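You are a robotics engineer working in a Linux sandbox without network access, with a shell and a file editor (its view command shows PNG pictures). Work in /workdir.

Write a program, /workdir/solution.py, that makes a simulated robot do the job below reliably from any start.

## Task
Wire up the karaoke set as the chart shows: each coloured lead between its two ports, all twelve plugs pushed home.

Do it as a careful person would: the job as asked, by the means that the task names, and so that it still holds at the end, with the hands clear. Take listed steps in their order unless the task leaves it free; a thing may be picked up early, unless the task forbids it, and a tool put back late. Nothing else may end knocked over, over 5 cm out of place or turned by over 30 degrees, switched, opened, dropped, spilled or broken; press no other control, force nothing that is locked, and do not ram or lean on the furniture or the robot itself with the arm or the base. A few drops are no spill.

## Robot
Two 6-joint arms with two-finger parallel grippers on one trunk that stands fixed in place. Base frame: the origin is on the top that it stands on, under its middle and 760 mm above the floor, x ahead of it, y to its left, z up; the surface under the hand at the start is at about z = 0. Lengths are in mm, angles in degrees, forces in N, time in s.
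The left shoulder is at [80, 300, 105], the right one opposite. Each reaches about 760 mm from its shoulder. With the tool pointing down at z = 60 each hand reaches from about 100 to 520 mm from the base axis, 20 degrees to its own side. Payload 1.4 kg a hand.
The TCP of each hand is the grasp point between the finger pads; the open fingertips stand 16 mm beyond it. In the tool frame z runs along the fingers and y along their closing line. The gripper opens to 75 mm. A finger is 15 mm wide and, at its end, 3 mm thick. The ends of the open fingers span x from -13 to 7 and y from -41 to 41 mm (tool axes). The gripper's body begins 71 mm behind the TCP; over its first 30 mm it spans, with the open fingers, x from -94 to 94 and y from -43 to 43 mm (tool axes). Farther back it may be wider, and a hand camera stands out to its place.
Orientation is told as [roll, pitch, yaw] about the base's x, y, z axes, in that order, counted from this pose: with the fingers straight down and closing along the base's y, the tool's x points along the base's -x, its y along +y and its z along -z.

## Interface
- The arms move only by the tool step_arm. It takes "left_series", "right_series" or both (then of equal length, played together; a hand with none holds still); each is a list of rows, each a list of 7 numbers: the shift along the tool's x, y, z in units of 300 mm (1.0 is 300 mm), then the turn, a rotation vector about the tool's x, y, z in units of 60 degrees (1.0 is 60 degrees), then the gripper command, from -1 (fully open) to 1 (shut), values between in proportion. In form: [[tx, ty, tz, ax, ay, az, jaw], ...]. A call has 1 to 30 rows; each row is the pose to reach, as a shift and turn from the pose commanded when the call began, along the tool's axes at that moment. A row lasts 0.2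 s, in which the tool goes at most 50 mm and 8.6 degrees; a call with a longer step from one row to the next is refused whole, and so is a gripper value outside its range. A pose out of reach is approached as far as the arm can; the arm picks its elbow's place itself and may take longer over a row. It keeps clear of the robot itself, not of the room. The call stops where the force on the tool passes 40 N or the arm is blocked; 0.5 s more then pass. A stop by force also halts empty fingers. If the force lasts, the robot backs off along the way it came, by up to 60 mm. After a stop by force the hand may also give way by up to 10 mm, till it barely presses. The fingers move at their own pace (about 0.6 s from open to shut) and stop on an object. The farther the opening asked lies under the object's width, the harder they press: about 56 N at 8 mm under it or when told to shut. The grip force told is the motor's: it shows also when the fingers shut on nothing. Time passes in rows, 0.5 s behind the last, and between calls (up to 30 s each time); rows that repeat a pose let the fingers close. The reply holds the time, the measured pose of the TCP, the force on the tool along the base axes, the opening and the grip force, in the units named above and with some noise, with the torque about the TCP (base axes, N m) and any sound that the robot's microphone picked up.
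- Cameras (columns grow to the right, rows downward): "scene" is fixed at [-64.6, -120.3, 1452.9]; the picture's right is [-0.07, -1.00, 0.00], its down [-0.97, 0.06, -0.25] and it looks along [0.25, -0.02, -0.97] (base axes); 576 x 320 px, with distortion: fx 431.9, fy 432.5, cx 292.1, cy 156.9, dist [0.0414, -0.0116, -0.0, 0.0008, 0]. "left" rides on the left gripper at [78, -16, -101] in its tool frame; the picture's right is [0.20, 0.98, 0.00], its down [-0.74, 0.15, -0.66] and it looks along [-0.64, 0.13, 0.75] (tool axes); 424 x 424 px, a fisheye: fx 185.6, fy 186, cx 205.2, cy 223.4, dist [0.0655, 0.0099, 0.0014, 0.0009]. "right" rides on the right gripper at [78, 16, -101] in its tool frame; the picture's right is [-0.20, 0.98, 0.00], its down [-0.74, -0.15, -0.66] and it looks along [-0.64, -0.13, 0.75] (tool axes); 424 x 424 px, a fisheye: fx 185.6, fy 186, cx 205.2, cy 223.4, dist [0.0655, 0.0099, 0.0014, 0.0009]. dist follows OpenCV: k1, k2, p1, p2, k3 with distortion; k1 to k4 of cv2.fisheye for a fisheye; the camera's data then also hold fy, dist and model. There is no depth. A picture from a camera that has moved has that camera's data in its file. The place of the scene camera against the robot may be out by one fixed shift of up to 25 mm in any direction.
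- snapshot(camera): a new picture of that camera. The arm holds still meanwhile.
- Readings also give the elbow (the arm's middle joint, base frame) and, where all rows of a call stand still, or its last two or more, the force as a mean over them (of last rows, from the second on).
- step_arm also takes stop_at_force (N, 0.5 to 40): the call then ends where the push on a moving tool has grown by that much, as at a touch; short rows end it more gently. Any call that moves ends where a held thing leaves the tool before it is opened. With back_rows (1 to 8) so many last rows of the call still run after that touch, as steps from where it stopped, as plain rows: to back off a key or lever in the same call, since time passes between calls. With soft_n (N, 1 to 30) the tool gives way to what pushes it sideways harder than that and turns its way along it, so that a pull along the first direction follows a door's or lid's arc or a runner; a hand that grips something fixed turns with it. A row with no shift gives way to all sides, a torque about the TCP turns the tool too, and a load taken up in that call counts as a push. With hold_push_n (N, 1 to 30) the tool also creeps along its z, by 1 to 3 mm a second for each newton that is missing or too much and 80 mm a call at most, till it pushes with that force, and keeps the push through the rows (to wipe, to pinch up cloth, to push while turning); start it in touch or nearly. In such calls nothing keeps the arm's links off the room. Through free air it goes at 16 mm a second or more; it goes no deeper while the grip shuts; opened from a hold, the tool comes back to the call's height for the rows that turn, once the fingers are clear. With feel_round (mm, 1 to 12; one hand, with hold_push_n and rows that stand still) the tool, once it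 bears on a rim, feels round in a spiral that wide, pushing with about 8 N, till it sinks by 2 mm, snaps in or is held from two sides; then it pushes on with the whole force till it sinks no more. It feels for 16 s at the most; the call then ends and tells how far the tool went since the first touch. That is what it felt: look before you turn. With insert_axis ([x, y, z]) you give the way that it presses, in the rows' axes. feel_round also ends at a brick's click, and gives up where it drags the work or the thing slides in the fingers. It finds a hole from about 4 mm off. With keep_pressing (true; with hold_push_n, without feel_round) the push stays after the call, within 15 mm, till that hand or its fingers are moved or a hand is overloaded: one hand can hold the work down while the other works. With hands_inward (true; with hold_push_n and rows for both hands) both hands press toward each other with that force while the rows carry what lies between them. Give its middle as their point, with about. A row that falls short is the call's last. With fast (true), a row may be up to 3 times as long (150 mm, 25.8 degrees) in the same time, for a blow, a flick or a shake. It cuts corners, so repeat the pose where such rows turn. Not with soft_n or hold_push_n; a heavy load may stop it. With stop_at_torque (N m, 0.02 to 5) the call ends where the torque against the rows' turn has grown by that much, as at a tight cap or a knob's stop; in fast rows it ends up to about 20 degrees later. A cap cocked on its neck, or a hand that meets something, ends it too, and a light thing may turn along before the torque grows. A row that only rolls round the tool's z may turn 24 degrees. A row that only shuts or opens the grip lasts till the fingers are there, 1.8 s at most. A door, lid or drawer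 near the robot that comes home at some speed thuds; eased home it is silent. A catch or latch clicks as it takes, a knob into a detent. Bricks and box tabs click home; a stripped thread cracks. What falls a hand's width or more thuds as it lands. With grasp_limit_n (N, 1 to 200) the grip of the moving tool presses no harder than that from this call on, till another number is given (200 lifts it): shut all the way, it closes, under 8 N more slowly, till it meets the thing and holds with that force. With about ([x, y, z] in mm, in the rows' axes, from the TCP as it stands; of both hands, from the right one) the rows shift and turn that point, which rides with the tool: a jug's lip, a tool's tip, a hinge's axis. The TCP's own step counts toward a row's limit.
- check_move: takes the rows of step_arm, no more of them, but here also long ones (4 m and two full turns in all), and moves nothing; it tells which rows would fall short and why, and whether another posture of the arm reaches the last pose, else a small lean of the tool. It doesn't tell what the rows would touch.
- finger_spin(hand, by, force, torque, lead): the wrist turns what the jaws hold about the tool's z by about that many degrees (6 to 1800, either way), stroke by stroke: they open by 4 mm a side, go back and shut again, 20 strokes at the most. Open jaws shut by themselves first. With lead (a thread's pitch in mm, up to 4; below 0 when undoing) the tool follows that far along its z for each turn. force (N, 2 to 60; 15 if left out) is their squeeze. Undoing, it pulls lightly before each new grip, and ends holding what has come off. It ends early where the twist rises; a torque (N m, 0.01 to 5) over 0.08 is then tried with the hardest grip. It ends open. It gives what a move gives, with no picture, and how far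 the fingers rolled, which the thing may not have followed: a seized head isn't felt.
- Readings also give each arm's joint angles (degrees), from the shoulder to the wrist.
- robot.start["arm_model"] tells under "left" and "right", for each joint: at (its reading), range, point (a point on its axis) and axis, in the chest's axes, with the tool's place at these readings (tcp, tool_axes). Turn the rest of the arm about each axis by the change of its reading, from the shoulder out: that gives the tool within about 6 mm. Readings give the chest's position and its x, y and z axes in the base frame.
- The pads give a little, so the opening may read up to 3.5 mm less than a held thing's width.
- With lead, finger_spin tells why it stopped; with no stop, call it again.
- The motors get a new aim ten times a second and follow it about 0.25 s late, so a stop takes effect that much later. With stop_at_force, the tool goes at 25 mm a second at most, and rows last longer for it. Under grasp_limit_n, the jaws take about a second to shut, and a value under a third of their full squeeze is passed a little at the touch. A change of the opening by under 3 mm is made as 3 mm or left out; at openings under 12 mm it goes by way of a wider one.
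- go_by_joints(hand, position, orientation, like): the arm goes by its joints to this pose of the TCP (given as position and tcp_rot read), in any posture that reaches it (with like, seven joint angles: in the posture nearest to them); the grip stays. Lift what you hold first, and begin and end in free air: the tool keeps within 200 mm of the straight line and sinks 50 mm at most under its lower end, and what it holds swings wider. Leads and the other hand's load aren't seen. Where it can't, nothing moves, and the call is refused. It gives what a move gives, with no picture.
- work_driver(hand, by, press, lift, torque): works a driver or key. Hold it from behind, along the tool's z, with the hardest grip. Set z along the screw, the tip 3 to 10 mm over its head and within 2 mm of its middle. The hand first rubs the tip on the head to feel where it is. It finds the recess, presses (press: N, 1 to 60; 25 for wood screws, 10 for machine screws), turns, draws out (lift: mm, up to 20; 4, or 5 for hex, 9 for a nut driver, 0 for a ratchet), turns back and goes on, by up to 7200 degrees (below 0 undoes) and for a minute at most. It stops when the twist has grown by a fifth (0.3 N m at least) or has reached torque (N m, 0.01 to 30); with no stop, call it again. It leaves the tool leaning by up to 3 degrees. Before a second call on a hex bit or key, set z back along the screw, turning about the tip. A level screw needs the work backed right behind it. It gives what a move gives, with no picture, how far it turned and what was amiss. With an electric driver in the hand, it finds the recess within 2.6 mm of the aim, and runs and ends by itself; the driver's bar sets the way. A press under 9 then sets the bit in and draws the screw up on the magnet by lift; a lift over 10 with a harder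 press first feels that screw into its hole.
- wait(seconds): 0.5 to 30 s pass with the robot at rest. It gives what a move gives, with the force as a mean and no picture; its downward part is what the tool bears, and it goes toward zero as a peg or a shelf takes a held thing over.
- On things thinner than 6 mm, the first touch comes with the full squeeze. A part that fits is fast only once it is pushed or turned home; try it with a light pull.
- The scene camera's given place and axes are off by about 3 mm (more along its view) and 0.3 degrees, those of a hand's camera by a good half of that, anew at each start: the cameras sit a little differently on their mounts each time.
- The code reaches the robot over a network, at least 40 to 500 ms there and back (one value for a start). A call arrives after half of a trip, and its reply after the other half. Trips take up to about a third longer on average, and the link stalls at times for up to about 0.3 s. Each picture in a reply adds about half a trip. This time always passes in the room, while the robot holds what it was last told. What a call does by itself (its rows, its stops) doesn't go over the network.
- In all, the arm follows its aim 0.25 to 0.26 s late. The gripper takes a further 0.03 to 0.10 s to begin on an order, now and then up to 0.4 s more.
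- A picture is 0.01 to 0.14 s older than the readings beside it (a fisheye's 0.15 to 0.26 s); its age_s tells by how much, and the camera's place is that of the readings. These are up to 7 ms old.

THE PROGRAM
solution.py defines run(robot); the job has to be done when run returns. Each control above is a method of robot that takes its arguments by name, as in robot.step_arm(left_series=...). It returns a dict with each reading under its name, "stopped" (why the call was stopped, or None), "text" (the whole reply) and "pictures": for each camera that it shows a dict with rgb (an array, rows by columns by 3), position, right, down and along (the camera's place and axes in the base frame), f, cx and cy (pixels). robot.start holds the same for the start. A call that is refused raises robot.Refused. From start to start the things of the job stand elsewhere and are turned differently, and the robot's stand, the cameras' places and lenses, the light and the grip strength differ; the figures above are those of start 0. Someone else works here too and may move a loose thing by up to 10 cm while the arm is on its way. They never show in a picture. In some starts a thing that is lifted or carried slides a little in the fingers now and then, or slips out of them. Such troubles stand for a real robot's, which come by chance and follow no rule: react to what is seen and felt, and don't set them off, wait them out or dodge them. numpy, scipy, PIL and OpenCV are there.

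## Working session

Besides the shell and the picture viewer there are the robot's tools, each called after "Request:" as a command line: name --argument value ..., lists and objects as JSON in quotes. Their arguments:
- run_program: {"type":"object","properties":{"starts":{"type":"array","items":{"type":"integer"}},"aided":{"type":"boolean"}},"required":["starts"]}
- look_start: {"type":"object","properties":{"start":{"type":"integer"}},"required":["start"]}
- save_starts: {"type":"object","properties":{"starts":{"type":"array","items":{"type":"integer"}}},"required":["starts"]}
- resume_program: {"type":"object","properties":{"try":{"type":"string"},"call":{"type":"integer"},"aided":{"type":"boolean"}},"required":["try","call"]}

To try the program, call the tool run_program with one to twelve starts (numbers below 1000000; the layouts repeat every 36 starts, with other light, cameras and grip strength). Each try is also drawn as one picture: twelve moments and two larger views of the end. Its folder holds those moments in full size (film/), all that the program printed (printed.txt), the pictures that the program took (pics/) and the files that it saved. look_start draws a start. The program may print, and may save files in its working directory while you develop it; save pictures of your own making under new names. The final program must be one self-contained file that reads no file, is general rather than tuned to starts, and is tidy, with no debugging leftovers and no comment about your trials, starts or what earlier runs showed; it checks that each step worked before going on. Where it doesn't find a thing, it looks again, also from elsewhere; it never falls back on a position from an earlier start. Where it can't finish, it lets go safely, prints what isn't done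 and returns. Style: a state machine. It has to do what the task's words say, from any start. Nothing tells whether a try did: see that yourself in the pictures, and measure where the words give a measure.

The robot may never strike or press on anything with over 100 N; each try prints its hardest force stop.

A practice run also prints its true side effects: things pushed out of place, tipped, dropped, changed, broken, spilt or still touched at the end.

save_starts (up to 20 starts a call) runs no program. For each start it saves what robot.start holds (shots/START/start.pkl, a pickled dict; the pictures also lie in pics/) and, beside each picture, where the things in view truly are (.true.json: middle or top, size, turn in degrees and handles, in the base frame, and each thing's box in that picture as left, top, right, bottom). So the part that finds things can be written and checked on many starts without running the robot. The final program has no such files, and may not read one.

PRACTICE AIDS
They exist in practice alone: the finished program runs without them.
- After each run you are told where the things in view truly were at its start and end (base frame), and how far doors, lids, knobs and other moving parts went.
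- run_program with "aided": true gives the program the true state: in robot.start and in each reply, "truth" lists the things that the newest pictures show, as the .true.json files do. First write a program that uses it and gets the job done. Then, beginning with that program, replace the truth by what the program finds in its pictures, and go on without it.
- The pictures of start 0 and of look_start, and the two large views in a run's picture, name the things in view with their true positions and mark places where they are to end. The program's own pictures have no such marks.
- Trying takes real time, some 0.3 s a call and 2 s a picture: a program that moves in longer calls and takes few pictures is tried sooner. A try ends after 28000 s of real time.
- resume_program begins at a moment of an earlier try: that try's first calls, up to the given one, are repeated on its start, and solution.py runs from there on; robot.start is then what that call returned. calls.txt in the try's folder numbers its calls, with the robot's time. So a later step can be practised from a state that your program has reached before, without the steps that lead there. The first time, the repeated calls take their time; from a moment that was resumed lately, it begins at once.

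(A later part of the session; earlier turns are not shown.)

```bash
cd /workdir && cat src/40_plugs.py
```

```text
# ---------------------------------------------------------------- the plugs

BODY_LENGTH, BOOT_LENGTH = 32.0, 10.0
SMALL_PLUGS = ("purple", "red")
EDGE_BIAS = -0.3  # pixels by which a plug's outline shows beyond its true one
DROOP = 0.8  # degrees by which a plug's tip sinks once it hangs in the fingers
HAND_FRAME = tool_axes(45, 0)


class Plug:
    """A plug. The pose is the middle of its coloured body, then its pitch and yaw."""

    def __init__(self, colour, pose):
        self.colour, self.label = colour, COLOURS.index(colour) + 1
        self.radius, self.pin = (6.0, 14.0) if colour in SMALL_PLUGS else (7.5, 30.0)
        self.pose = np.array(pose, float)
        self.covariance = np.diag([20.0, 20, 1.5, 1.5, 10]) ** 2
        self.seen_from = None

    @staticmethod
    def direction(pose):
        return heading(pose[4]) * math.cos(math.radians(pose[3])) + UP * math.sin(math.radians(pose[3]))

    @property
    def middle(self):
        return self.pose[:3]

    @property
    def yaw(self):
        return self.pose[4]

    @property
    def axis(self):
        return self.direction(self.pose)

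    @property
    def tip(self):
        return self.middle + self.axis * (BODY_LENGTH / 2 + self.pin)

    def sample(self, view, image, along, across):
        """What an image holds on a grid that lies through the plug's axis and faces the camera."""
        axis = self.axis
        aside = unit(np.cross(axis, self.middle - view.eye))
        grid = self.middle + np.array(along)[:, None, None] * axis + np.array(across)[:, None] * aside
        return view.sample(image, view.project(grid))

    def likeness(self, view):
        """How well the body matches the picture, from 0 to 1."""
        def share(along, across):
            return np.mean(self.sample(view, view.colour, along, across) == self.label)

        body = share([-13, -6, 0, 6, 13], self.radius * np.array([-0.6, 0, 0.6]))
        beside = share([-10, -3, 3, 10], [-self.radius - 3, self.radius + 3])
        return body * (1 - 0.7 * beside) * (1 - 0.5 * share([-23, 23], [-3, 3]))

    def forwardness(self, view):
        """Above 0 if the black boot and the coloured cord are at the rear, below 0 if the pin is."""
        tint = self._tint(view)
        vivid = view.rgb @ np.float32(tint / (tint @ tint))

        def rearness(way):
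            cord = self.sample(view, vivid, way * np.arange(29, 40, 2), np.arange(-4, 5)).max(axis=1).mean()
            boot = self.sample(view, view.grey, way * np.arange(20, 25), [-1, 0, 1]).mean()
            return cord - boot / TABLE_TONE.mean()

        return rearness(-1) - rearness(1)

    def track(self, view, reach, least_share=0.42):
        """Corrects the pose by the body's outline, looking up to reach pixels off. Tells whether enough of it shows."""
        stiffness = np.linalg.cholesky(np.linalg.inv(self.covariance + self._drift(view))).T
        pose = self.pose
        for radius in (reach, 3, 2):
            along, offsets, tangents = self._outline(view, pose)
            if len(along) < 10:
                return False

            def outline(at):
                return at[:3] + along[:, None] * self.direction(at) + offsets

            pixels = view.project(outline(pose))
            normals = unit((view.project(outline(pose) + 0.1 * tangents) - pixels)[:, ::-1] * [1, -1])
            normals *= np.sign(np.sum(normals * (view.project(outline(pose) + 0.1 * offsets) - pixels), axis=1))[:, None]
            shifts = self._edges(view, pixels, normals, radius)
            found = ~np.isnan(shifts)
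            if found.sum() < max(8, 0.4 * len(found)):
                return False

            def misfit(at):
                return (np.sum((view.project(outline(at)) - pixels) * normals, axis=1) + at[5] - shifts)[found] / 0.3

            def prior(at):
                return np.append(stiffness @ (at[:5] - self.pose), (at[5] - EDGE_BIAS) / 0.2)

            fit, spread, rest = robust_fit(misfit, prior, np.append(pose, 0))
            pose = fit[:5]
        if np.sum(np.abs(rest) < 2.5) < least_share * len(found):
            return False
        self.pose, self.covariance, self.seen_from = pose, spread[:5, :5], view.eye
        return True

    def colour_end(self, view, starts, way, steps):
        """How far along a way from some points the plug's colour fades most steeply, and how steeply."""
        tint = self._tint(view)
        pixels = view.project(np.array(starts)[:, None] + steps[:, None] * way)
        fading = -np.gradient(np.mean(view.sample(view.rgb, pixels) @ tint, axis=0), steps) / (tint @ tint + 1e-9)
        peaks = [at for at in range(1, len(steps) - 1) if fading[at - 1] < fading[at] >= fading[at + 1]]
        if not peaks:
            return 0.0, 0.0
        best = max(peaks, key=lambda at: fading[at])
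        return steps[best] + (steps[1] - steps[0]) * peak_offset(*fading[best - 1:best + 2]), fading[best]

    def _drift(self, view):
        """How much less certain the pose has become since the last picture."""
        moved = 0 if self.seen_from is None else np.linalg.norm(view.eye - self.seen_from)
        return np.diag([0.3 + 0.015 * moved] * 3 + [0.2 + 0.005 * moved] * 2) ** 2

    def _tint(self, view):
        """The plug's colour in a picture, less its grey."""
        colours = self.sample(view, view.rgb, np.arange(-15, 16, 3), np.arange(-8, 9)).reshape(-1, 3)
        labels = self.sample(view, view.colour, np.arange(-15, 16, 3), np.arange(-8, 9)).ravel()
        colour = np.average(colours, axis=0, weights=(labels == self.label) + 1e-6)
        return colour - colour.mean()

    def _rim(self, view, pose, points):
        """Takes points as (along the axis, angle from the camera's side, whether on a straight edge).

        Gives how far along the axis they lie, how far off it, and which way the outline runs there."""
        axis = self.direction(pose)
        aside = unit(np.cross(axis, view.eye - pose[:3]))
        along, angle, straight = (np.array(column)[:, None] for column in zip(*points))
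        offsets = self.radius * (np.cos(angle) * np.cross(aside, axis) + np.sin(angle) * aside)
        return along[:, 0], offsets, np.where(straight, axis, np.cross(axis, unit(offsets)))

    def _outline(self, view, pose):
        """The part of the body's silhouette that is in sight, as _rim gives it."""
        axis, sight = self.direction(pose), view.eye - pose[:3]
        height = np.linalg.norm(np.cross(axis, sight))
        limb = math.acos(min(1.0, self.radius / height))
        points = []
        for end in (-BODY_LENGTH / 2, BODY_LENGTH / 2):
            faces_eye = (sight @ axis - end) * end > 0
            points += [(end, angle, False) for angle in np.radians(np.arange(-172.5, 180, 15))
                       if (abs(angle) > limb) == faces_eye]
        count = int(10 * height / np.linalg.norm(sight))
        points += [(at, angle, True) for at in np.linspace(-16, 16, count + 2)[1:-1] for angle in (-limb, limb)]
        along, offsets, tangents = self._rim(view, pose, points)
        places = pose[:3] + along[:, None] * axis + offsets
        boot = pose[:3] - (BODY_LENGTH / 2 + np.linspace(0, BOOT_LENGTH, 6))[:, None] * axis - view.eye
        keep = (view.sample(view.hidden, view.project(places)[None])[0] == 0) & (
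            np.linalg.norm(np.cross(unit(places - view.eye)[:, None], boot), axis=2).min(axis=1) > 4.5)
        return along[keep], offsets[keep], tangents[keep]

    def _edges(self, view, pixels, normals, radius):
        """How far along each normal the plug's colour ends, or nan."""
        shifts = np.full(len(pixels), np.nan)
        steps = np.arange(-radius - 2, radius + 2.1, 0.25)
        places = pixels[:, None] + steps[:, None] * normals[:, None]
        inside = view.sample(view.colour, places) == self.label
        change = np.gradient(view.sample(view.rgb, places), axis=1)
        sharpness = np.linalg.norm(change - 0.7 * change.mean(axis=2, keepdims=True), axis=2)
        for index, (flags, profile) in enumerate(zip(inside, sharpness)):
            ends = [at for at in range(7, len(steps) - 8) if flags[at - 5:at + 1].all() and not flags[at + 1:at + 6].any()]
            if ends:
                end = min(ends, key=lambda at: abs(steps[at]))
                best = end - 6 + int(np.argmax(profile[end - 6:end + 7]))
                if abs(best - end) < 6:
                    shifts[index] = steps[best] + 0.25 * peak_offset(*profile[best - 1:best + 2])
        return shifts


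class HeldPlug(Plug):
    """A plug between the fingers, posed as if the tool stood at the origin with the axes HAND_FRAME.

    The camera sees its rear face and, just above that, the top of its front end."""

    def __init__(self, plug, position, axes):
        swing = HAND_FRAME @ axes.T
        x, _, z = swing @ (plug.middle - position)
        super().__init__(plug.colour, [x, 0, z, math.degrees(math.asin((swing @ heading(plug.yaw))[2])) - DROOP, 0])
        self.sightings = 0

    @property
    def rear(self):
        return self.middle - self.axis * BODY_LENGTH / 2

    def in_room(self, point, position, axes):
        return position + axes @ HAND_FRAME.T @ point

    def tool_pose(self, tip, way, roll):
        """The tool's pose that puts the plug's tip at a place and its axis along a level way, rolled about that."""
        axes = turn(roll * way) @ turn([0, 0, yaw_of(way)]) @ turn([0, self.pose[3], 0]) @ turn([0, 0, -self.yaw]) @ HAND_FRAME
        return tip - self.in_room(self.tip, 0, axes), axes

    def track(self, view, reach, least_share=0.42):
        """Finds the rear face's place, and the pitch from how high the front end shows above it."""
        view = copy.copy(view)
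        view.shift(np.zeros(3), HAND_FRAME)
        self.covariance, self.seen_from = np.diag([0.0, 3, 3, 0, 0]) ** 2, None
        if not super().track(view, reach, least_share):
            return False
        rear = self.rear
        sight = rear + self.radius * UP - view.eye
        starts = [rear + [BODY_LENGTH, aside, self.radius] for aside in (-1.5, 0, 1.5)]
        rise, sharpness = self.colour_end(view, starts, UP, np.arange(BODY_LENGTH * sight[2] / sight[0] + 2, 5, 0.25))
        if sharpness > 0.2:
            self.sightings += 1
            pitch = math.degrees((rise + EDGE_BIAS) / BODY_LENGTH)
            self.pose[3] += (pitch - self.pose[3]) / min(self.sightings + 2, 4)
            self.pose[:3] = rear + self.axis * BODY_LENGTH / 2
        return True

    def _drift(self, view):
        return 1e-4 * np.eye(5)

    def _outline(self, view, pose):
        return self._rim(view, pose, [(-BODY_LENGTH / 2, angle, False) for angle in np.radians(np.arange(-142.5, 150, 15))])

    def _edges(self, view, pixels, normals, radius):
        """Where along each normal the tint fades most steeply, or nan."""
        steps = np.arange(-radius - 0.5, radius + 0.6, 0.25)
        tint = self._tint(view)
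        vivid = view.sample(view.rgb, pixels[:, None] + steps[:, None] * normals[:, None]) @ tint / (tint @ tint)
        shifts = np.full(len(pixels), np.nan)
        for index, fading in enumerate(-4 * np.gradient(vivid, axis=1)):
            best = int(np.argmax(fading))
            if 0 < best < len(steps) - 1 and fading[best] > 0.12:
                shifts[index] = steps[best] + 0.25 * peak_offset(*fading[best - 1:best + 2])
        return shifts


def find_plugs(view, colours=COLOURS):
    """The plugs that lie on the table in a picture."""
    plugs = []
    for colour in colours:
        model = Plug(colour, np.zeros(5))
        mask = np.uint8((view.colour == model.label) & (view.hidden == 0))
        inset = cv2.distanceTransform(cv2.morphologyEx(mask, cv2.MORPH_CLOSE, disc(1)), cv2.DIST_L2, 5)
        rows, columns = np.nonzero(inset > 1.5)
        rays = view.ray(np.column_stack([columns, rows]))
        ranges = (model.radius - view.eye[2]) / np.minimum(rays[:, 2], -1e-3)
        thick = (ranges < 400) & ((inset[rows, columns] - 0.3) * ranges / view.focal[0] > 0.6 * model.radius)
        cores = np.zeros_like(mask)
        cores[rows[thick], columns[thick]] = 1
        count, pieces = cv2.connectedComponents(cv2.dilate(cores, disc(1)))
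        for piece in range(1, count):
            chosen = thick & (pieces[rows, columns] == piece)
            middle = view.eye + np.mean(rays[chosen] * ranges[chosen, None], axis=0)
            trials = [Plug(colour, [*(middle + shift * heading(yaw)), 0, yaw])
                      for yaw in range(-80, 91, 10) for shift in (0, -4, 4, -8, 8)]
            plug = max(trials, key=lambda trial: trial.likeness(view))
            if plug.likeness(view) < 0.5 or not plug.track(view, 4, least_share=0.68) or plug.likeness(view) < 0.65:
                continue
            if plug.sample(view, view.hidden, [-30, 0, 30], [0]).any():
                continue
            if plug.forwardness(view) < 0:
                plug.pose[3:] = -plug.pose[3], plug.yaw - math.copysign(180, plug.yaw)
            if all(np.linalg.norm(plug.middle - other.middle) > 12 for other in plugs):
                plugs.append(plug)
    return plugs
```

```bash
cd /workdir && cat src/50_arm.py src/60_room.py
```

```text
# ---------------------------------------------------------------- the arms

DRIVEN_JOINTS = [0, 1, 3, 4, 5, 6]
JOINT_STIFFNESS = np.array([80.0, 80, 80, 10, 10, 10])  # N m per radian
DEAD_BAND = np.array([0.15, 0.33, -0.32, 0.55, 0.27, 0.2])  # degrees that friction lets each joint trail
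WIGGLE = [4 * DEAD_BAND * (-1) ** row * (1 - row / 12) for row in range(12)] + [0 * DEAD_BAND] * 3
USUAL_ERRORS = np.array([0, 0.5, -1.1, 1.6, 0, 0, -1, 0, 0, 0])  # see Chain.corrected
ERROR_SPREAD = np.array([0.3, 0.4, 0.6, 3, 2, 3, 0.3, 2, 2, 2])
FREE_RADIUS = 275.0  # from here outward a hand is clear of its own shoulder
FULL_OPENING = 75.0
MOST_ROWS = 30


class Trouble(Exception):
    """A step did not work out."""


class Chain:
    """An arm's kinematics in the base frame."""

    def __init__(self, model, chest_position, chest_axes):
        def pick(name):
            return np.array(model[name], float)[DRIVEN_JOINTS]

        chest_axes = np.array(chest_axes, float)
        self.rest, self.limits = pick("at"), pick("range")
        self.pivots, self.hinges = pick("point") @ chest_axes + chest_position, unit(pick("axis") @ chest_axes)
        self.position = np.array(model["tcp"]) @ chest_axes + chest_position
        self.axes = Rotation.from_matrix((np.array(model["tool_axes"]) @ chest_axes).T).as_matrix()

    def corrected(self, errors):
        """The chain as it truly is, given how far each joint, the hand's pitch and its place at rest are off."""
        chain = copy.copy(self)
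        chain.rest, chain.axes = self.rest - errors[:6], self.axes @ turn([0, errors[6], 0])
        shift = self.position + errors[7:] - chain.forward(self.rest)[0]
        chain.pivots, chain.position = self.pivots + shift, self.position + shift
        return chain

    def forward(self, joints):
        """The tool's position and axes, and the Jacobian in metres and radians."""
        rotation, shift, hinges, pivots = np.eye(3), np.zeros(3), [], []
        for hinge, pivot, angle in zip(self.hinges, self.pivots, np.radians(joints - self.rest)):
            hinges.append(rotation @ hinge)
            pivots.append(rotation @ pivot + shift)
            rotation = rotation @ cv2.Rodrigues(hinge * angle)[0]
            shift = pivots[-1] - rotation @ pivot
        position = rotation @ self.position + shift
        return position, rotation @ self.axes, np.hstack([np.cross(hinges, position - pivots) / 1000, hinges]).T

    def solve(self, position, axes, joints):
        """The joint angles for a pose that lie nearest to the given ones, or None."""
        for _ in range(30):
            reached, turned, jacobian = self.forward(joints)
            miss = np.concatenate([(position - reached) / 1000, np.radians(turn_of(axes @ turned.T))])
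            if np.linalg.norm(miss) < 1e-5:
                return joints
            step = np.degrees(np.linalg.lstsq(jacobian, miss, rcond=1e-4)[0])
            joints = joints + step * min(1.0, 25 / np.abs(step).max())
        return None

    def give(self, joints, force, point):
        """How far the aim has to lie beyond the joints for the tool to exert a force at a point."""
        position, _, jacobian = self.forward(joints)
        return np.degrees(jacobian.T @ np.concatenate([force, np.cross(point - position, force) / 1000]) / JOINT_STIFFNESS)


class Arm:
    """One arm. Its joints are soft, so it keeps apart where it is and where it has been told to be (its aim)."""

    def __init__(self, robot, side):
        self.robot, self.side, self.jaw, self.snaps = robot, side, -1.0, 0
        self.outward = 1 if side == "left" else -1
        self.as_read = Chain(robot.start["arm_model"][side], robot.start["chest position"], robot.start["chest axes"])
        self.chain = self.as_read.corrected(USUAL_ERRORS)
        self._read(robot.start)
        self._start_afresh()

    @property
    def position(self):
        return self.chain.forward(self.joints)[0]

    @property
    def axes(self):
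        return self.chain.forward(self.joints)[1]

    def _start_afresh(self):
        """Notes that the aim is where the arm is, and that the sag under the aim is yet to be measured."""
        self.aim, self.sag, self.sag_aim = self.joints, np.zeros(6), np.zeros(6)

    def _read(self, reply):
        side = self.side
        position = np.array(reply[side + "_position"], float)
        axes = Rotation.from_euler("xyz", reply[side + "_tcp_rot"], degrees=True).as_matrix() @ TOOL_DOWN
        self.joints = self.as_read.solve(position, axes, np.array(reply[side + "_joint angles"])[DRIVEN_JOINTS])
        self.opening = reply[side + "_width"]
        self.snaps += "snap" in str(reply.get("heard"))

    def _series(self, aims):
        position, axes, _ = self.as_read.forward(self.aim)
        return {self.side + "_series": [
            [*map(float, (there - position) @ axes / 300), *map(float, turn_of(axes.T @ turned) / 60), self.jaw]
            for there, turned, _ in map(self.as_read.forward, aims)]}

    def follow(self, aims):
        """Plays joint aims, one a row."""
        for first in range(0, len(aims), MOST_ROWS):
            part = aims[first:first + MOST_ROWS]
            reply = self.robot.step_arm(**self._series(part))
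            self._read(reply)
            self.aim = part[-1]
            if reply["stopped"] or "out of reach" in reply["text"]:
                self._start_afresh()
                raise Trouble(f"the {self.side} arm was stopped: {reply['stopped'] or 'out of reach'}")

    def _line(self, start, end, pace):
        """Joint aims along a straight line of the tool, pace mm apart."""
        (here, axes, _), (there, turned, _) = self.chain.forward(start), self.chain.forward(end)
        swing = turn_of(turned @ axes.T)
        count = max(1, math.ceil(np.linalg.norm(there - here) / pace), math.ceil(np.linalg.norm(swing) / 7.8))
        aims = [start]
        for share in np.arange(1, count + 1) / count:
            aims.append(self._solve(here + share * (there - here), turn(share * swing) @ axes, aims[-1]))
        return aims[1:]

    def _solve(self, position, axes, near):
        joints = self.chain.solve(position, axes, near)
        if joints is None or np.any(joints < self.chain.limits[:, 0] + 1) or np.any(joints > self.chain.limits[:, 1] - 1):
            raise Trouble(f"the {self.side} arm cannot reach {np.round(position)}")
        return joints

    def _aims(self, poses):
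        joints, aims = self.joints, []
        for position, axes in poses:
            joints = self._solve(position, axes, joints)
            aims.append(joints + self.sag)
        return aims

    def can_follow(self, *poses):
        try:
            return "fall short" not in self.robot.check_move(**self._series(self._aims(poses)))["text"]
        except (Trouble, self.robot.Refused):
            return False

    def can_take(self, *poses):
        """Tells whether poses are in reach with some room to spare, coming by way of the free space round the shoulder."""
        lead_in = []
        for position, axes in ((self.position, self.axes), poses[0]):
            outward = (position - self.chain.pivots[0]) * [1, 1, 0]
            lead_in.append((position + max(FREE_RADIUS - np.linalg.norm(outward), 0) * unit(outward), axes))
        return self.can_follow(*lead_in, *[(position - [10, 0, 0], axes) for position, axes in poses])

    def move(self, *poses, pace=30, exact=False):
        """Goes through poses in free air. To end exactly, a dying wiggle frees the joints from their friction."""
        aims = [self.aim]
        for aim in self._aims(poses):
            if np.abs(aim - aims[-1]).max() > 1e-3:
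                aims += self._line(aims[-1], aim, pace) + [aim]
        self.follow(aims[1:] + [aims[-1] + wiggle for wiggle in (WIGGLE if exact else WIGGLE[-1:])])
        if exact:
            news = min(1.0, 0.5 + np.linalg.norm(self.aim - self.sag_aim) / 20)
            self.sag, self.sag_aim = self.sag + news * (self.aim - self.joints - self.sag), self.aim

    def press(self, poses, force, point, wiggle=False):
        """Makes for nearby poses, one after the other, and exerts a force at a point once it is there."""
        aims = [self.aim]
        for aim in self._aims(poses):
            aims += self._line(aims[-1], aim + self.chain.give(aim - self.sag, force, point), 8 if wiggle else 30)
        self.follow(aims[1:] + [aims[-1] + offset for offset in (WIGGLE if wiggle else WIGGLE[-2:])])

    def grip(self, opening):
        self.jaw = float(np.clip(1 - 2 * opening / FULL_OPENING, -1, 1))
        self.follow([self.aim])

    def look(self):
        picture = self.robot.snapshot(camera=self.side)["pictures"][self.side]
        view = View(picture, *self.as_read.forward(self.joints)[:2], self.opening)
        view.shift(self.position, self.axes)
        view.arm, view.joints = self, self.joints
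        return view


def calibrate(arms, sightings):
    """Corrects the arms' chains from (view, box) pairs: a box stands level and in one place, however it is seen.

    Returns the boxes by name."""
    firsts = {box.name: box.pose[[0, 1, 5]] for _, box in sightings}
    weights = [np.linalg.inv(np.linalg.cholesky(2 * box.covariance + np.diag([0.8] * 3 + [0.3, 0.5, 0.3]) ** 2))
               for _, box in sightings]
    usual, spread = np.tile(USUAL_ERRORS, len(arms)), np.tile(ERROR_SPREAD, len(arms))

    def places(x):
        return dict(zip(firsts, x[len(usual):].reshape(-1, 3)))

    def misfit(x):
        for arm, errors in zip(arms, np.split(x[:len(usual)], len(arms))):
            arm.chain = arm.as_read.corrected(errors)
        misses = []
        for (view, box), weight in zip(sightings, weights):
            position, axes, _ = view.arm.chain.forward(view.joints)
            back, (*place, yaw) = view.tool_axes @ axes.T, places(x)[box.name]
            origin = view.tool_position + back @ ([*place, PORT_HEIGHT] - position)
            angles = Rotation.from_matrix(back @ turn([0, 0, yaw])).as_euler("xyz", degrees=True)
            misses.append(weight @ (box.pose - [*origin, *angles]))
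        return np.concatenate(misses)

    fit, _, _ = robust_fit(misfit, lambda x: (x[:len(usual)] - usual) / spread, np.concatenate([usual, *firsts.values()]))
    return {name: Box(name, place, place[2]) for name, place in places(fit).items()}


# ---------------------------------------------------------------- keeping clear

TRAVEL_HEIGHTS = (65, 100, 135, 175, 215)
TRAVEL_MARGIN = 12.0
LANE = 300.0  # an x at which a hand can pass between the robot's trunk and the boxes


def cuboid(low, high):
    """Points on the faces of a cuboid."""
    grid = np.array(list(product(*[np.linspace(a, b, math.ceil((b - a) / 14) + 1) for a, b in zip(low, high)])))
    return grid[np.any((grid == low) | (grid == high), axis=1)]


FINGER = np.unique(np.vstack([between(part, 3) for part in FINGER_PARTS]), axis=0)
HAND_BODY = np.vstack([cuboid((-94, -43, -100), (2, 43, -56)), cuboid((-74, -35, -135), (-14, 35, -100)),
                       cuboid((-122, -35, -270), (-10, 35, -135))])
CAMERA_BODY = cuboid((-17, -17, -17), (17, 17, 17)) @ turn([0, -40, 0]).T + [78, 0, -101]


def hand_shape(arm, opening, held=None):
    """Points on a hand and on the plug that it holds, in the tool's frame."""
    finger = FINGER + [0, opening / 2, 0]
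    parts = [finger, finger * [1, -1, 1], HAND_BODY, CAMERA_BODY - [0, 16 * arm.outward, 0]]
    if held:
        parts.append(np.linspace(held.middle, held.tip, 6) @ HAND_FRAME)
    return np.vstack(parts)


class Block:
    """An upright cuboid that the hands keep clear of."""

    def __init__(self, middle, yaw, size):
        self.middle, self.axes, self.half = middle, turn([0, 0, yaw]), np.array(size) / 2

    @classmethod
    def of_box(cls, box):
        panel = box.panel
        middle = box.pose[:3] * [1, 1, 0] + heading(box.yaw) * panel.depth / 2
        return cls(middle, box.yaw, [panel.depth, 2 * panel.half_width, 2 * (PORT_HEIGHT + panel.top)])

    @classmethod
    def of_plug(cls, plug):
        middle = plug.middle - plug.axis * BOOT_LENGTH / 2
        return cls(middle, plug.yaw, [BODY_LENGTH + BOOT_LENGTH, 2 * plug.radius, 2 * plug.radius])

    def distance(self, points):
        outside = np.abs((points - self.middle) @ self.axes) - self.half
        return np.min(np.linalg.norm(np.maximum(outside, 0), axis=1) + np.minimum(outside.max(axis=1), 0))


TABLE = Block(np.zeros(3), 0, [3000, 3000, 10])  # with the cords that lie on it


def clearance(shape, poses, blocks):
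    """How near a shape comes to any block in any of the poses."""
    return min([block.distance(position + shape @ axes.T) for position, axes in poses for block in blocks
                if np.linalg.norm(block.middle - position) < np.linalg.norm(block.half) + 200], default=100.0)


def routes(start, goal):
    """Ways between two poses, the shortest first: up, across and down, by way of the lane or not."""
    def turning_point(pose, height, by_lane):
        position, axes = pose
        ahead = unit(np.cross(axes[:, 1], UP))
        back = (position[0] - LANE) * ahead[0] if by_lane else 0
        return position - back * ahead + max(height - position[2], 0) * UP, axes

    def length(route):
        return np.linalg.norm(np.diff([position for position, _ in route], axis=0), axis=1).sum()

    ways = [[start, turning_point(start, height, first), turning_point(goal, height, second), goal]
            for height, first, second in product(TRAVEL_HEIGHTS, (False, True), (False, True))]
    return [way for _, way in sorted({round(length(way), 3): way for way in ways}.items())]


def route_margin(shape, route, blocks):
    """By how much a route keeps clearer of the blocks than it has to. Near its ends it may come as close as they are."""
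    ends = [(pose[0], clearance(shape, [pose], blocks)) for pose in (route[0], route[-1])]
    margin = math.inf
    for (here, axes), (there, turned) in zip(route, route[1:]):
        swing = turn_of(turned @ axes.T)
        for share in np.linspace(0, 1, 2 + int(np.linalg.norm(there - here) / 15 + np.linalg.norm(swing) / 6)):
            position = here + share * (there - here)
            needed = min([TRAVEL_MARGIN] + [room - 2 + 0.03 * np.linalg.norm(position - end) for end, room in ends])
            margin = min(margin, clearance(shape, [(position, turn(share * swing) @ axes)], blocks) - needed)
            if margin < -TRAVEL_MARGIN:
                return margin
    return margin


def grasp_pose(plug, tilt, behind):
    """The tool's pose with the fingertips level with the plug's underside, so far behind the middle of its body."""
    axes = tool_axes(tilt, plug.yaw)
    pad = axes @ [-2, 0, 11] * [1, 1, 0]
    lowest = np.min(FINGER[FINGER[:, 1] == 0] @ axes[2])
    return plug.middle - behind * heading(plug.yaw) - pad - (plug.radius + lowest) * UP, axes


def raised(pose, height):
    """A pose shifted upward, or the way that is upward to the hand if that is rolled."""
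    position, axes = pose
    return position + height * unit(UP - axes[2, 1] * axes[:, 1]), axes


def rolled(pose, plug, roll):
    """A pose turned about a plug's axis."""
    swing = turn(roll * plug.axis)
    return plug.middle + swing @ (pose[0] - plug.middle), swing @ pose[1]


def cord_line(plug, length):
    """Where a plug and the first stretch of its cord lie, seen from above."""
    return [plug.middle[:2], (plug.middle - length * heading(plug.yaw))[:2]]


def is_swept(other, plug, target, margin=24):
    """Tells whether the cord would be drawn over another plug, or close beside it, if plug were taken to target."""
    def distance(corners):
        hull = cv2.convexHull(np.float32(corners))
        return min(-cv2.pointPolygonTest(hull, tuple(map(float, point)), True) for point in cord_line(other, 25))

    present = cord_line(plug, 120)
    return distance(present + cord_line(target, 90)) < min(margin, distance(present) - 4)


def clutter(view, plug, along, across):
    """The share of the table round a plug that other leads cover or that a picture does not show."""
    grid = np.array(list(product(np.arange(*along, 2.0), np.arange(-across, across + 1, 2.0), [2.0])))
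    pixels = view.project(plug.middle * [1, 1, 0] + grid @ turn([0, 0, plug.yaw]).T)[None]
    colours = view.sample(view.colour, pixels)
    return np.mean((view.sample(view.hidden, pixels) > 0) + (colours > 0) * np.where(colours == plug.label, 0.3, 1))
```

```bash
cd /workdir && sed -n 1,420p src/70_job.py
```

```text
# ---------------------------------------------------------------- the job

# Each lead's port on the mixer, then its other box and its port there.
CHART = {"blue": ("OUT L", "LEFT", "IN"), "yellow": ("MIC 1", "MICS", "A"), "green": ("MIC 2", "MICS", "B"),
         "purple": ("MUSIC L", "MUSIC", "L"), "red": ("MUSIC R", "MUSIC", "R"), "orange": ("OUT R", "RIGHT", "IN")}
PLUGGING_TILTS = (46, 42, 39)  # how far the hand leans back over the cord
PLUGGING_ROLLS = (0, 14, -14, 28, -28)  # how far it leans aside, to keep clear of the next box
SHIFTING_GRASPS = [(tilt, behind) for behind in (0, 7, 13, -7) for tilt in (20, 0, 10, 33, 46, -15, -30)]
PLUGGING_GRASP = 8.0  # how far behind the middle of its body a plug is held to be plugged in
TWIST = 15.0  # how far a plug is turned to and fro while it is pushed
MOST_PUSH = 10.0  # the lightest box slides under a little more
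OPEN = 25.0  # an opening that passes over a plug's body
HOVER, STANDOFF = 45.0, 14.0
TOUCH = 5.0  # how far under the table top the fingertips aim, so as to rest on it
SEARCH = [(0, 0), (0, 0), (0, 1.6), (0, -1.6), (1.4, 0), (-1.4, 0), (0, 3.2), (0, -3.2)]  # aside and up from a port
MOST_SHIFT, MOST_SWING = 40.0, 23.0  # how far a box may be pushed and turned to make room
HOME_GAP = 4.0  # the widest gap that a picture may show at a plug that is home
MOST_TURNS = 10


class Socket:
    """A port and how far its plug has got. The gap is that between panel and plug, None while the port is empty."""

    def __init__(self, colour, box, label):
        self.colour, self.box, self.label = colour, box, label
        self.gap, self.home, self.checked = None, False, False
        self.turns = self.troubles = self.shifts = self.misses = 0

    def __str__(self):
        return f"the {self.colour} plug for {self.box.name} {self.label}"

    @property
    def port(self):
        return self.box.port(self.label)

    @property
    def way(self):
        return heading(self.box.yaw)

    @property
    def left(self):
        return heading(self.box.yaw + 90)

    def plug_at(self, gap):
        return Plug(self.colour, [*(self.port - (gap + BODY_LENGTH / 2) * self.way), 0, self.box.yaw])

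    def measure(self, view):
        """Reads the gap off a picture that the box was tracked in. Tells whether the picture settles it."""
        trials = [self.plug_at(gap) for gap in np.arange(0, self.plug_at(0).pin + 1, 2)]
        plug = max(trials, key=lambda trial: trial.likeness(view))
        if trials[0].sample(view, view.hidden, [-30, -16, 0, 16], [0]).any():
            return False
        if plug.likeness(view) < 0.25:
            self.gap, self.home = None, False
            return True
        ridge = [plug.middle + plug.radius * UP + aside * self.left for aside in (-1.5, 0, 1.5)]
        front, sharpness = plug.colour_end(view, ridge, self.way, np.arange(6, 26, 0.25))
        if sharpness < 0.08:
            return False
        gap = (self.port - plug.middle) @ self.way - front
        self.home &= gap < HOME_GAP
        self.gap = 0.0 if self.home else max(gap, 0.0)
        return True


class Wiring:
    """The state machine. Each state is a method that returns the next one."""

    def __init__(self, robot):
        self.robot, self.arms = robot, [Arm(robot, "left"), Arm(robot, "right")]
        self.boxes, self.first_seen, self.sockets, self.loose = {}, {}, [], []
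        self.surveys = self.searches = self.nudges = 0
        self.arm = self.socket = self.plug = self.held = None  # what is in work
        self.in_the_way, self.spot = False, None  # whether the plug has to lie elsewhere first, and where
        self.tilt = self.roll = self.behind = 0  # how it is held
        self.touch = 0.0  # how deep behind the panel its tip seemed to be when it was set on

    def run(self):
        state = self.survey
        while state:
            try:
                state = state()
            except (Trouble, self.robot.Refused) as trouble:
                print(f"While at '{state.__name__}': {trouble}")
                state = {self.recover: self.finish, self.finish: None}.get(state, self.recover)

    # ---- states that look and decide

    def survey(self):
        """Looks along the row with both hands, finds the boxes and the plugs and calibrates the arms."""
        self.surveys += 1
        views, sightings = [], []

        def look_from(arm, y):
            yaw = (0, 15, -15)[self.surveys % 3 - 1]
            for x, z, tilt in ((290, 200, 44), (280, 140, 18))[:1 if y < 0 else 2]:
                arm.move((np.array([x, y * arm.outward, z]), tool_axes(tilt, yaw)))
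                views.append(arm.look())
                sightings.extend((views[-1], box) for box in find_boxes(views[-1], list(PANELS)))

        for arm in self.arms:
            arm.move(self.parking(arm))
            arm.grip(OPEN)
        for arm in self.arms:
            for y in (300, 130, -20):
                look_from(arm, y)
            arm.move(self.parking(arm))
        middles = [box.pose[1] for _, box in sightings if box.name == "MIXER"]
        for arm, y in product(self.arms, (450, 600)):
            if not middles or y < np.median(middles) * arm.outward + 500:
                look_from(arm, y)
        missing = set(PANELS) - {box.name for _, box in sightings}
        if missing:
            print("Not found:", ", ".join(sorted(missing)))
            return self.survey if self.surveys < 3 else self.finish
        self.boxes = calibrate(self.arms, sightings)
        self.first_seen = {name: Block.of_box(box) for name, box in self.boxes.items()}
        self.sockets = [Socket(colour, self.boxes[name], label) for colour, (on_mixer, other, on_other) in CHART.items()
                        for name, label in (("MIXER", on_mixer), (other, on_other))]
        for view in views:
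            view.shift(*view.arm.chain.forward(view.joints)[:2])
            self.note_plugs(view)
        return self.choose

    def choose(self):
        """Picks the next plug. Those for the mixer lie closest together and have to cross, so they come first."""
        self.spot = None
        waiting = [socket for socket in self.sockets if not socket.home and socket.turns < MOST_TURNS]
        started = [socket for socket in waiting if socket.gap is not None]
        pairs = {socket: plug for socket, plug in self.pairs().items() if socket in waiting}
        if started:
            return self.take_on(started[0], None, self.verify)
        if len(pairs) < len(waiting) and self.searches < 2:
            return self.search
        if not pairs:
            unchecked = [socket for socket in self.sockets if socket.home and not socket.checked]
            return self.take_on(unchecked[0], None, self.verify) if unchecked else self.finish
        for socket in pairs:
            if socket.turns < 2 and not self.stances_at(socket):
                return self.take_on(socket, None, self.make_room)
        buried = {socket: [other for other in pairs if other is not socket and other.shifts < 2
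                           and is_swept(pairs[other], plug, socket.plug_at(0))] for socket, plug in pairs.items()}

        def rank(socket):
            off_centre = abs(socket.port[1] - self.boxes["MIXER"].pose[1])
            outer = socket.box.name != "MIXER"
            return socket.troubles, outer, len(buried[socket]), off_centre if outer else -off_centre

        socket = min(pairs, key=rank)
        self.in_the_way = bool(buried[socket])
        socket = (buried[socket] or [socket])[0]
        return self.take_on(socket, pairs[socket], self.locate)

    def search(self):
        """Looks over the table in front of the row until every loose plug is known."""
        self.searches += 1
        pairs = self.pairs()
        ports = [socket.port[1] for socket in self.sockets if socket.gap is None and socket not in pairs]
        places = np.linspace(self.boxes["RIGHT"].pose[1] - 120, self.boxes["LEFT"].pose[1] + 120, 7 + self.searches)
        for y in sorted(places, key=lambda y: abs(y - ports[0])):
            if len(self.loose) < sum(socket.gap is None for socket in self.sockets):
                self.use(self.arms[int(y < 0)])
                self.look_down_on(np.array([390 - 55 * self.searches, y, 0]))
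        return self.choose

    def make_room(self):
        """Turns a box that stands half behind its neighbour, by pushing one end of its front, until the hand fits."""
        arm, socket, box = self.arm, self.socket, self.socket.box
        self.look_at_port()
        first, now = self.first_seen[box.name], Block.of_box(box)
        stroke = min(24, 1.6 * (MOST_SHIFT - np.linalg.norm(now.middle - first.middle)),
                     2.6 * (MOST_SWING - np.linalg.norm(turn_of(now.axes @ first.axes.T))))
        if stroke < 6 or self.stances_at(socket, margin=7):
            return self.choose
        blocker = min(self.others(box), key=lambda other: Block.of_box(other).distance(socket.plug_at(30).middle[None]))
        side = math.copysign(1, (blocker.pose[:3] - box.pose[:3]) @ socket.left)
        axes = tool_axes(52, side * max(side * box.yaw, 5))
        course, fingertips = heading(box.yaw - 20 * side), axes @ [-1, 0, 18]

        def place(beyond):
            return box.place([side * (box.panel.half_width - 14), 8]) + beyond * course

        arm.grip(0)
        self.travel((place(-20) - fingertips + 15 * UP, axes))
        self.track_box(arm.look())
        arm.move((place(-3) - fingertips, axes), exact=True)
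        force, correction = 3.0, np.zeros(3)
        for share in (0.2, 0.3, 0.4, 0.5, 0.6, 0.7, 0.8, 0.9, 1, 1):
            goal = place(share * stroke)
            arm.press([(goal + correction - fingertips, axes)], force * socket.way, goal, wiggle=True)
            lack = goal - fingertips - arm.position
            force = np.clip(force + 0.15 * lack @ socket.way, 0, 14)
            correction += 0.5 * (lack - (lack @ socket.way) * socket.way)
        arm.move((place(-20) - fingertips, axes), (place(-20) - fingertips + 15 * UP, axes))
        self.nudges += 1
        return self.make_room if self.nudges < 8 else self.choose

    def locate(self):
        """Finds the plug anew from above and settles how to hold it: to plug it in, or first to lay it elsewhere."""
        view = self.look_down_on(self.plug.middle)
        expected, self.plug = self.plug, self.pairs().get(self.socket)
        if self.plug is expected and not (expected.track(view, 8) and expected.likeness(view) > 0.4):
            self.loose.remove(expected)
            return self.choose
        if self.plug is None or np.linalg.norm(self.plug.middle - expected.middle) > 60:
            return self.choose
        self.searches, self.behind = 0, PLUGGING_GRASP
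        for self.tilt, self.roll in [] if self.in_the_way else self.stances_at(self.socket).items():
            if self.can_grasp(self.plug, self.tilt, self.behind):
                return self.pick
        self.socket.shifts += 1
        self.spot, self.tilt, self.behind = self.plan_shift(view)
        return self.pick

    def verify(self):
        """Looks at a port from above to see how far its plug is in, and at the plugs beside it."""
        socket = self.socket
        socket.checked = True
        for aside in (0, 35, -35):
            view = self.look_at_port(aside)
            if socket.measure(view):
                break
        for other in self.sockets:
            if other.home and not other.checked and other.box is socket.box and np.linalg.norm(other.port - socket.port) < 70:
                other.checked = other.measure(view)
        if socket.gap is None:
            raise Trouble(f"{socket} is not in its port")
        return self.choose if socket.home or socket.turns >= MOST_TURNS else self.regrip

    # ---- states that handle a plug

    def pick(self):
        arm, plug = self.arm, self.plug

        def pose(height):
            return raised(grasp_pose(plug, self.tilt, self.behind), height)

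        self.travel(pose(HOVER))
        view = arm.look()
        if not plug.track(view, 8) and plug.likeness(view) < 0.4:
            raise Trouble(f"{self.socket} is no longer where it was")
        arm.move(pose(15), exact=True)
        plug.track(arm.look(), 4)
        arm.move(pose(-TOUCH), pace=4)
        self.loose.remove(plug)
        self.take_hold(plug)
        arm.move(pose(12))
        if self.spot:
            return self.lay_down
        if not self.held.track(arm.look(), 6):
            raise Trouble(f"{self.socket} does not show between the fingers")
        return self.carry

    def lay_down(self):
        """Lays the held plug on the table, at the spot chosen for it or else where it came from."""
        spot = self.spot or self.plug
        pose = grasp_pose(spot, self.tilt, self.behind)
        self.travel(raised(pose, HOVER))
        self.arm.move(raised(pose, -TOUCH / 2), pace=7)
        self.let_go()
        self.loose.append(spot)
        return self.choose

    def carry(self):
        """Brings the plug before its port, making sure on the way that the box still stands there."""
        (x, y, _), axes = self.plugging_pose(STANDOFF + 45)
        viewpoints = [(np.array([max(x, LANE - 5), y + aside, 130]), axes) for aside in (0, 50, -50)]
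        if np.linalg.norm(self.socket.port - self.plug.middle) < 200 and abs(self.plug.yaw - self.socket.box.yaw) < 35:
            viewpoints.insert(0, raised((self.arm.position, self.arm.axes), 30))
        self.find_box(viewpoints)
        self.check_hold()
        self.travel(raised(self.plugging_pose(STANDOFF), 20))
        self.sight()
        return self.enter

    def enter(self):
        """Lines the pin up with the port by sight and sets it on with a light push."""
        arm, socket = self.arm, self.socket
        aside, up = SEARCH[socket.misses % len(SEARCH)]
        offset = aside * socket.left + up * UP
        for gap in (6, 3, 3):
            arm.move(self.plugging_pose(gap, offset), exact=True)
            self.sight()
            if gap < 6 and np.linalg.norm(self.miss() + offset) < 1.5:
                break
        arm.move(self.plugging_pose(-2.5, offset), pace=8, exact=True)
        for force in (2, 3.5):
            self.sight()
            self.touch = self.depth()
            arm.press([self.plugging_pose(-self.touch, offset)], force * socket.way, self.tip(), wiggle=True)
        return self.push

    def regrip(self):
        """Takes hold again of a plug that is only part of the way in."""
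        arm, socket = self.arm, self.socket
        socket.turns += 1
        self.tilt, self.roll = next(iter(self.stances_at(socket).items()), (PLUGGING_TILTS[0], 0))

        def pose(height):
            plug = socket.plug_at(socket.gap)
            return raised(rolled(grasp_pose(plug, self.tilt, PLUGGING_GRASP), plug, self.roll), height)

        self.travel(pose(32), exact=True)
        for height in (16, 1):
            self.track_box(arm.look())
            arm.move(pose(height), exact=True)
        self.take_hold(socket.plug_at(socket.gap))
        self.sight()
        return self.push

    def push(self):
        """Pushes the plug home while twisting it to and fro, which takes less force than would slide the box."""
        arm, socket, way = self.arm, self.socket, self.socket.way
        regripped, snaps, port = socket.gap is not None, arm.snaps, socket.port
        line, depths, force = self.tip(), [self.depth()], 6.0
        while len(depths) < 16 and (socket.port - port) @ way < 10:
            self.twist(line + ((self.tip() - line) @ way + 1) * way, force)
            if arm.snaps > snaps:
                socket.gap, socket.home = 0.0, True
                break
            self.check_hold()
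            self.track_box(arm.look())
            depths.append(self.depth())
            if socket.gap is None and depths[-1] < self.touch + 5:
                if len(depths) > 3:
                    return self.back_off
                continue
            socket.gap = max(self.held.pin - depths[-1], 0)
            if force == MOST_PUSH and depths[-1] < depths[-4] + 1:
                socket.home = regripped and socket.gap < 1
                break
            if depths[-1] < depths[-2] + 1.5:
                force = min(force + 1.5, MOST_PUSH)
        if socket.gap is None:
            return self.back_off
        self.let_go()
        return self.verify

    def back_off(self):
        """Takes a pin that got no farther than the panel back for another try."""
        self.socket.misses += 1
        if not self.draw_back():
            return self.push
        if self.socket.misses % 4 == 0:
            raise Trouble(f"{self.socket} did not find its hole")
        self.held.sightings = 0
        self.sight()
        return self.enter

    def recover(self):
        """Frees the hand after a step that failed, laying down what it holds."""
        arm, socket = self.arm, self.socket
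        if socket is None:
            return self.survey if self.surveys < 3 else self.finish
        socket.troubles += 1
        if self.held and socket.gap is None and arm.opening > self.held.radius:
            try:
                if np.linalg.norm(self.miss()) > 15 or self.depth() < -STANDOFF / 2 or self.draw_back():
                    return self.lay_down()
            except Trouble as trouble:
                print(f"While laying a plug down: {trouble}")
        self.let_go()
        return self.choose

    def finish(self):
        for socket in self.sockets:
            if not socket.home:
                print(f"Not done: {socket} is {'not plugged in' if socket.gap is None else 'not pushed home'}.")
        if not self.sockets:
            print("Not done: no lead is plugged in.")
        if self.arm:
            self.let_go()
            self.travel(self.parking(self.arm))

    # ---- what is where

    def note_plugs(self, view):
        """Brings the list of loose plugs up to date with a picture."""
        found = find_plugs(view)
        loose = []
        for colour in COLOURS:
            seated = [socket.plug_at(socket.gap).middle - view.eye for socket in self.sockets
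                      if socket.colour == colour and socket.gap is not None]
            new = [plug for plug in found if plug.colour == colour and all(
                np.linalg.norm(np.cross(unit(plug.middle - view.eye), sight)) > 15 for sight in seated)]
            old = [plug for plug in self.loose if plug.colour == colour and not self.is_gone(plug, view)
                   and all(np.linalg.norm(plug.middle - other.middle) > 20 for other in new)]
            old.sort(key=lambda plug: -np.linalg.norm(plug.middle - view.eye))
            loose += (new + old)[:2 - len(seated)]
        self.loose = loose

    @staticmethod
    def is_gone(plug, view):
        near = np.linalg.norm(plug.middle - view.eye) < 300
        return near and not plug.sample(view, view.hidden, [-30, 0, 30], [0]).any() and not np.any(
            plug.sample(view, view.colour, [-8, 0, 8], [-6, 0, 6]) == plug.label)

    def note_box(self, box, view, least_shift=0.0):
        """Looks for a box in a picture, at its old place first, and notes where it stands. Tells whether it shows."""
        seen = Box(box.name, box.pose, box.yaw)
        if not seen.track(view, 8, self.others(box)):
            seen = next(iter(find_boxes(view, [box.name])), None)
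        if seen is None or np.linalg.norm(seen.pose[:2] - box.pose[:2]) > 130:
            return False
        if np.linalg.norm(seen.pose[:2] - box.pose[:2]) >= least_shift:
            vars(box).update(vars(seen))
        return True

    def track_box(self, view):
        """Follows the box in work from close by. Tells whether it shows."""
        box = self.socket.box
        return box.track(view, 4, self.others(box)) or box.track(view, 16, self.others(box))

    def others(self, box):
        return [other for other in self.boxes.values() if other is not box]

    def pairs(self):
        """The loose plug for each empty socket, matched from left to right."""
        pairs = {}
        for colour in COLOURS:
```

```bash
cd /workdir && sed -n '421,$p' src/70_job.py
```

```text
            plugs = sorted((plug for plug in self.loose if plug.colour == colour), key=lambda plug: plug.middle[1])
            empty = sorted((socket for socket in self.sockets if socket.colour == colour and socket.gap is None),
                           key=lambda socket: socket.port[1])
            if len(plugs) < len(empty):
                empty = [min(empty, key=lambda socket: np.linalg.norm(socket.port - plug.middle)) for plug in plugs]
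            pairs.update(zip(empty, plugs))
        return pairs

    def blocks(self, socket):
        """What a hand has to keep clear of while it works for a socket."""
        return [Block.of_box(box) for box in self.boxes.values()] + [
            Block.of_plug(other.plug_at(other.gap)) for other in self.sockets if other.gap is not None and other is not socket]

    # ---- planning

    def take_on(self, socket, plug, state):
        self.socket, self.plug = socket, plug
        socket.turns += 1
        self.use(self.arm_for(socket, plug))
        return state

    def arm_for(self, socket, plug=None):
        y = socket.port[1] + (plug.middle[1] if plug else 0)
        return self.arms[int(y < 0)]

    def room_at(self, socket, tilt, roll):
        """How near the hand comes to anything while it plugs a socket."""
        def poses(gaps, twists):
            return [rolled(grasp_pose(plug, tilt, PLUGGING_GRASP), plug, roll + twist)
                    for plug, twist in product(map(socket.plug_at, gaps), twists)]

        arm, plug, blocks = self.arm_for(socket), socket.plug_at(0), self.blocks(socket) + [TABLE]
        return min(clearance(hand_shape(arm, OPEN), poses([0, plug.pin + STANDOFF], [0]), blocks),
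                   clearance(hand_shape(arm, 2 * plug.radius), poses([0, plug.pin - 5], [-TWIST, TWIST]), blocks))

    def stances_at(self, socket, margin=None):
        """For each tilt at which the hand fits before a port, the least roll that this takes."""
        stances = {}
        for roll, tilt in product(PLUGGING_ROLLS, PLUGGING_TILTS):
            if tilt not in stances and self.room_at(socket, tilt, roll) > (margin or (4 if socket.turns < 3 else -1)):
                stances[tilt] = roll
        return stances

    def can_grasp(self, plug, tilt, behind):
        pose = grasp_pose(plug, tilt, behind)
        poses = [raised(pose, height) for height in (HOVER, HOVER / 2, 0)]
        return clearance(hand_shape(self.arm, OPEN), poses, self.blocks(self.socket)) > 4 and self.arm.can_take(*poses)

    def plan_shift(self, view):
        """A bare spot for the plug, clear of the other cords' way, from which it can be plugged in, and a grasp to move it by."""
        plug, socket, blocks = self.plug, self.socket, self.blocks(self.socket)
        others = {other: loose for other, loose in self.pairs().items() if other is not socket}
        mate = next(other for other in self.sockets if other.colour == socket.colour and other is not socket)
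        far_end = others[mate].middle if mate in others else mate.port
        leash = max(np.linalg.norm(far_end - end) for end in (plug.middle, socket.port)) + 30

        def cost(spot):
            buried = sum(is_swept(spot, loose, other.plug_at(0), margin=36) + is_swept(loose, plug, spot)
                         for other, loose in others.items())
            return (np.linalg.norm(spot.middle - plug.middle) + 1.1 * np.linalg.norm(spot.middle - socket.port)
                    + 200 * buried + 2500 * clutter(view, spot, (-40, 40), 24))

        spots = [Plug(plug.colour, [x, plug.middle[1] + dy, plug.radius, 0, 0])
                 for x, dy in product(range(250, 391, 15), range(-180, 181, 12))]
        spots = [spot for spot in spots if np.linalg.norm(spot.middle - far_end) < leash
                 and min(block.distance(np.array([spot.middle, spot.tip])) for block in blocks) > 22]
        grasps = list(islice((grasp for grasp in SHIFTING_GRASPS if self.can_grasp(plug, *grasp)), 3))
        for spot in sorted(spots, key=cost)[:120] if grasps else []:
            sprung = (Plug(plug.colour, [*spot.middle, 0, yaw]) for yaw in (0, 25, -25))
            if all(self.can_grasp(lying, PLUGGING_TILTS[0], PLUGGING_GRASP + 8) for lying in sprung):
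                for grasp in grasps:
                    if self.can_grasp(spot, *grasp):
                        return spot, *grasp
        raise Trouble(f"no way to lay {socket} elsewhere")

    def plugging_pose(self, gap, offset=0.0):
        """The tool's pose that holds the pin's tip so far before the port."""
        return self.held.tool_pose(self.socket.port + offset - gap * self.socket.way, self.socket.way, self.roll)

    @staticmethod
    def parking(arm):
        return np.array([290, 300 * arm.outward, 200]), tool_axes(44, 0)

    # ---- moving and sensing

    def use(self, arm):
        if self.arm not in (None, arm):
            self.travel(self.parking(self.arm))
        self.arm = arm

    def travel(self, *goals, exact=False):
        """Takes the working hand to the first of some poses that it can reach, clear of the boxes and the trunk."""
        arm, blocks = self.arm, self.blocks(self.socket)
        shape = hand_shape(arm, arm.opening, self.held)
        for allowed, goal in product((0, -4), goals):
            for way in routes((arm.position, arm.axes), goal):
                if route_margin(shape, way, blocks) >= allowed and arm.can_follow(*way[1:]):
                    return arm.move(*way[1:], exact=exact)
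        raise Trouble(f"no clear way for the {arm.side} hand to {np.round(goals[0][0])}")

    def look_down_on(self, place):
        self.travel(*[(np.array([np.clip(place[0] - 5, 270, 330), place[1], z]), tool_axes(tilt, 0))
                      for z, tilt in ((135, 10), (120, 22), (115, 34))])
        view = self.arm.look()
        for box in self.boxes.values():
            if box.is_in_plain_view(view):
                self.note_box(box, view, least_shift=10)
        self.note_plugs(view)
        return view

    def look_at_port(self, aside=0):
        socket = self.socket
        self.arm.grip(OPEN)
        x, y, _ = socket.port - 60 * socket.way + aside * socket.left
        return self.find_box([(np.array([max(x - back, 285), y + further, 115]), tool_axes(tilt, socket.box.yaw))
                              for back, further, tilt in ((0, 0, 25), (0, 60, 25), (0, -60, 25), (60, 0, 36))])

    def find_box(self, viewpoints):
        """Looks from one pose after another until the box in work shows. Returns that picture."""
        for tried in range(len(viewpoints)):
            self.travel(*viewpoints[tried:])
            view = self.arm.look()
            if self.note_box(self.socket.box, view):
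                return view
        raise Trouble(f"{self.socket.box.name} is not in sight")

    def take_hold(self, plug):
        self.arm.grip(0)
        self.held = HeldPlug(plug, self.arm.position, self.arm.axes)
        for socket in self.sockets:
            socket.checked = False
        self.check_hold()

    def twist(self, tip, force):
        """Turns the held plug to and fro about its axis, its tip at a place and under a push."""
        way = self.socket.way
        self.arm.press([self.held.tool_pose(tip, way, self.roll + TWIST * swing) for swing in (0, 1, -1, 1, -1, 1, -1, 0)],
                       force * way, tip)

    def draw_back(self):
        """Draws the pin gently away from the panel. Tells whether it came; if not, it sits in its hole."""
        socket = self.socket
        line = self.tip() - self.depth() * socket.way
        for _ in range(2):
            self.twist(line - STANDOFF * socket.way, 0)
            self.track_box(self.arm.look())
            if self.depth() < -STANDOFF / 2:
                return True
        socket.gap = np.clip(self.held.pin - self.depth(), 0, self.held.pin)
        return False

    def let_go(self):
        arm = self.arm
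        if self.held:
            arm.move((arm.position, arm.axes))
        arm.grip(OPEN)
        self.held = None
        if arm.position[2] < 60:
            arm.move(raised((arm.position, arm.axes), 62 - arm.position[2]))

    def check_hold(self):
        if abs(self.arm.opening - (2 * self.held.radius - 1.3)) > 1.8:
            raise Trouble(f"the fingers do not hold {self.socket} by its body")

    def tip(self):
        return self.held.in_room(self.held.tip, self.arm.position, self.arm.axes)

    def depth(self):
        """How far behind the panel the pin's tip is."""
        return (self.tip() - self.socket.port) @ self.socket.way

    def miss(self):
        """The way along the panel from the pin's tip to the port."""
        return self.socket.port - self.tip() + self.depth() * self.socket.way

    def sight(self):
        """Takes a picture of the port and the held plug, and corrects the places of both."""
        self.check_hold()
        for reach in (4, 8):
            view = self.arm.look()
            if self.track_box(view) and self.held.track(view, reach):
                return
        raise Trouble(f"{self.socket} and its port are not both in sight")


def run(robot):
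    Wiring(robot).run()
```

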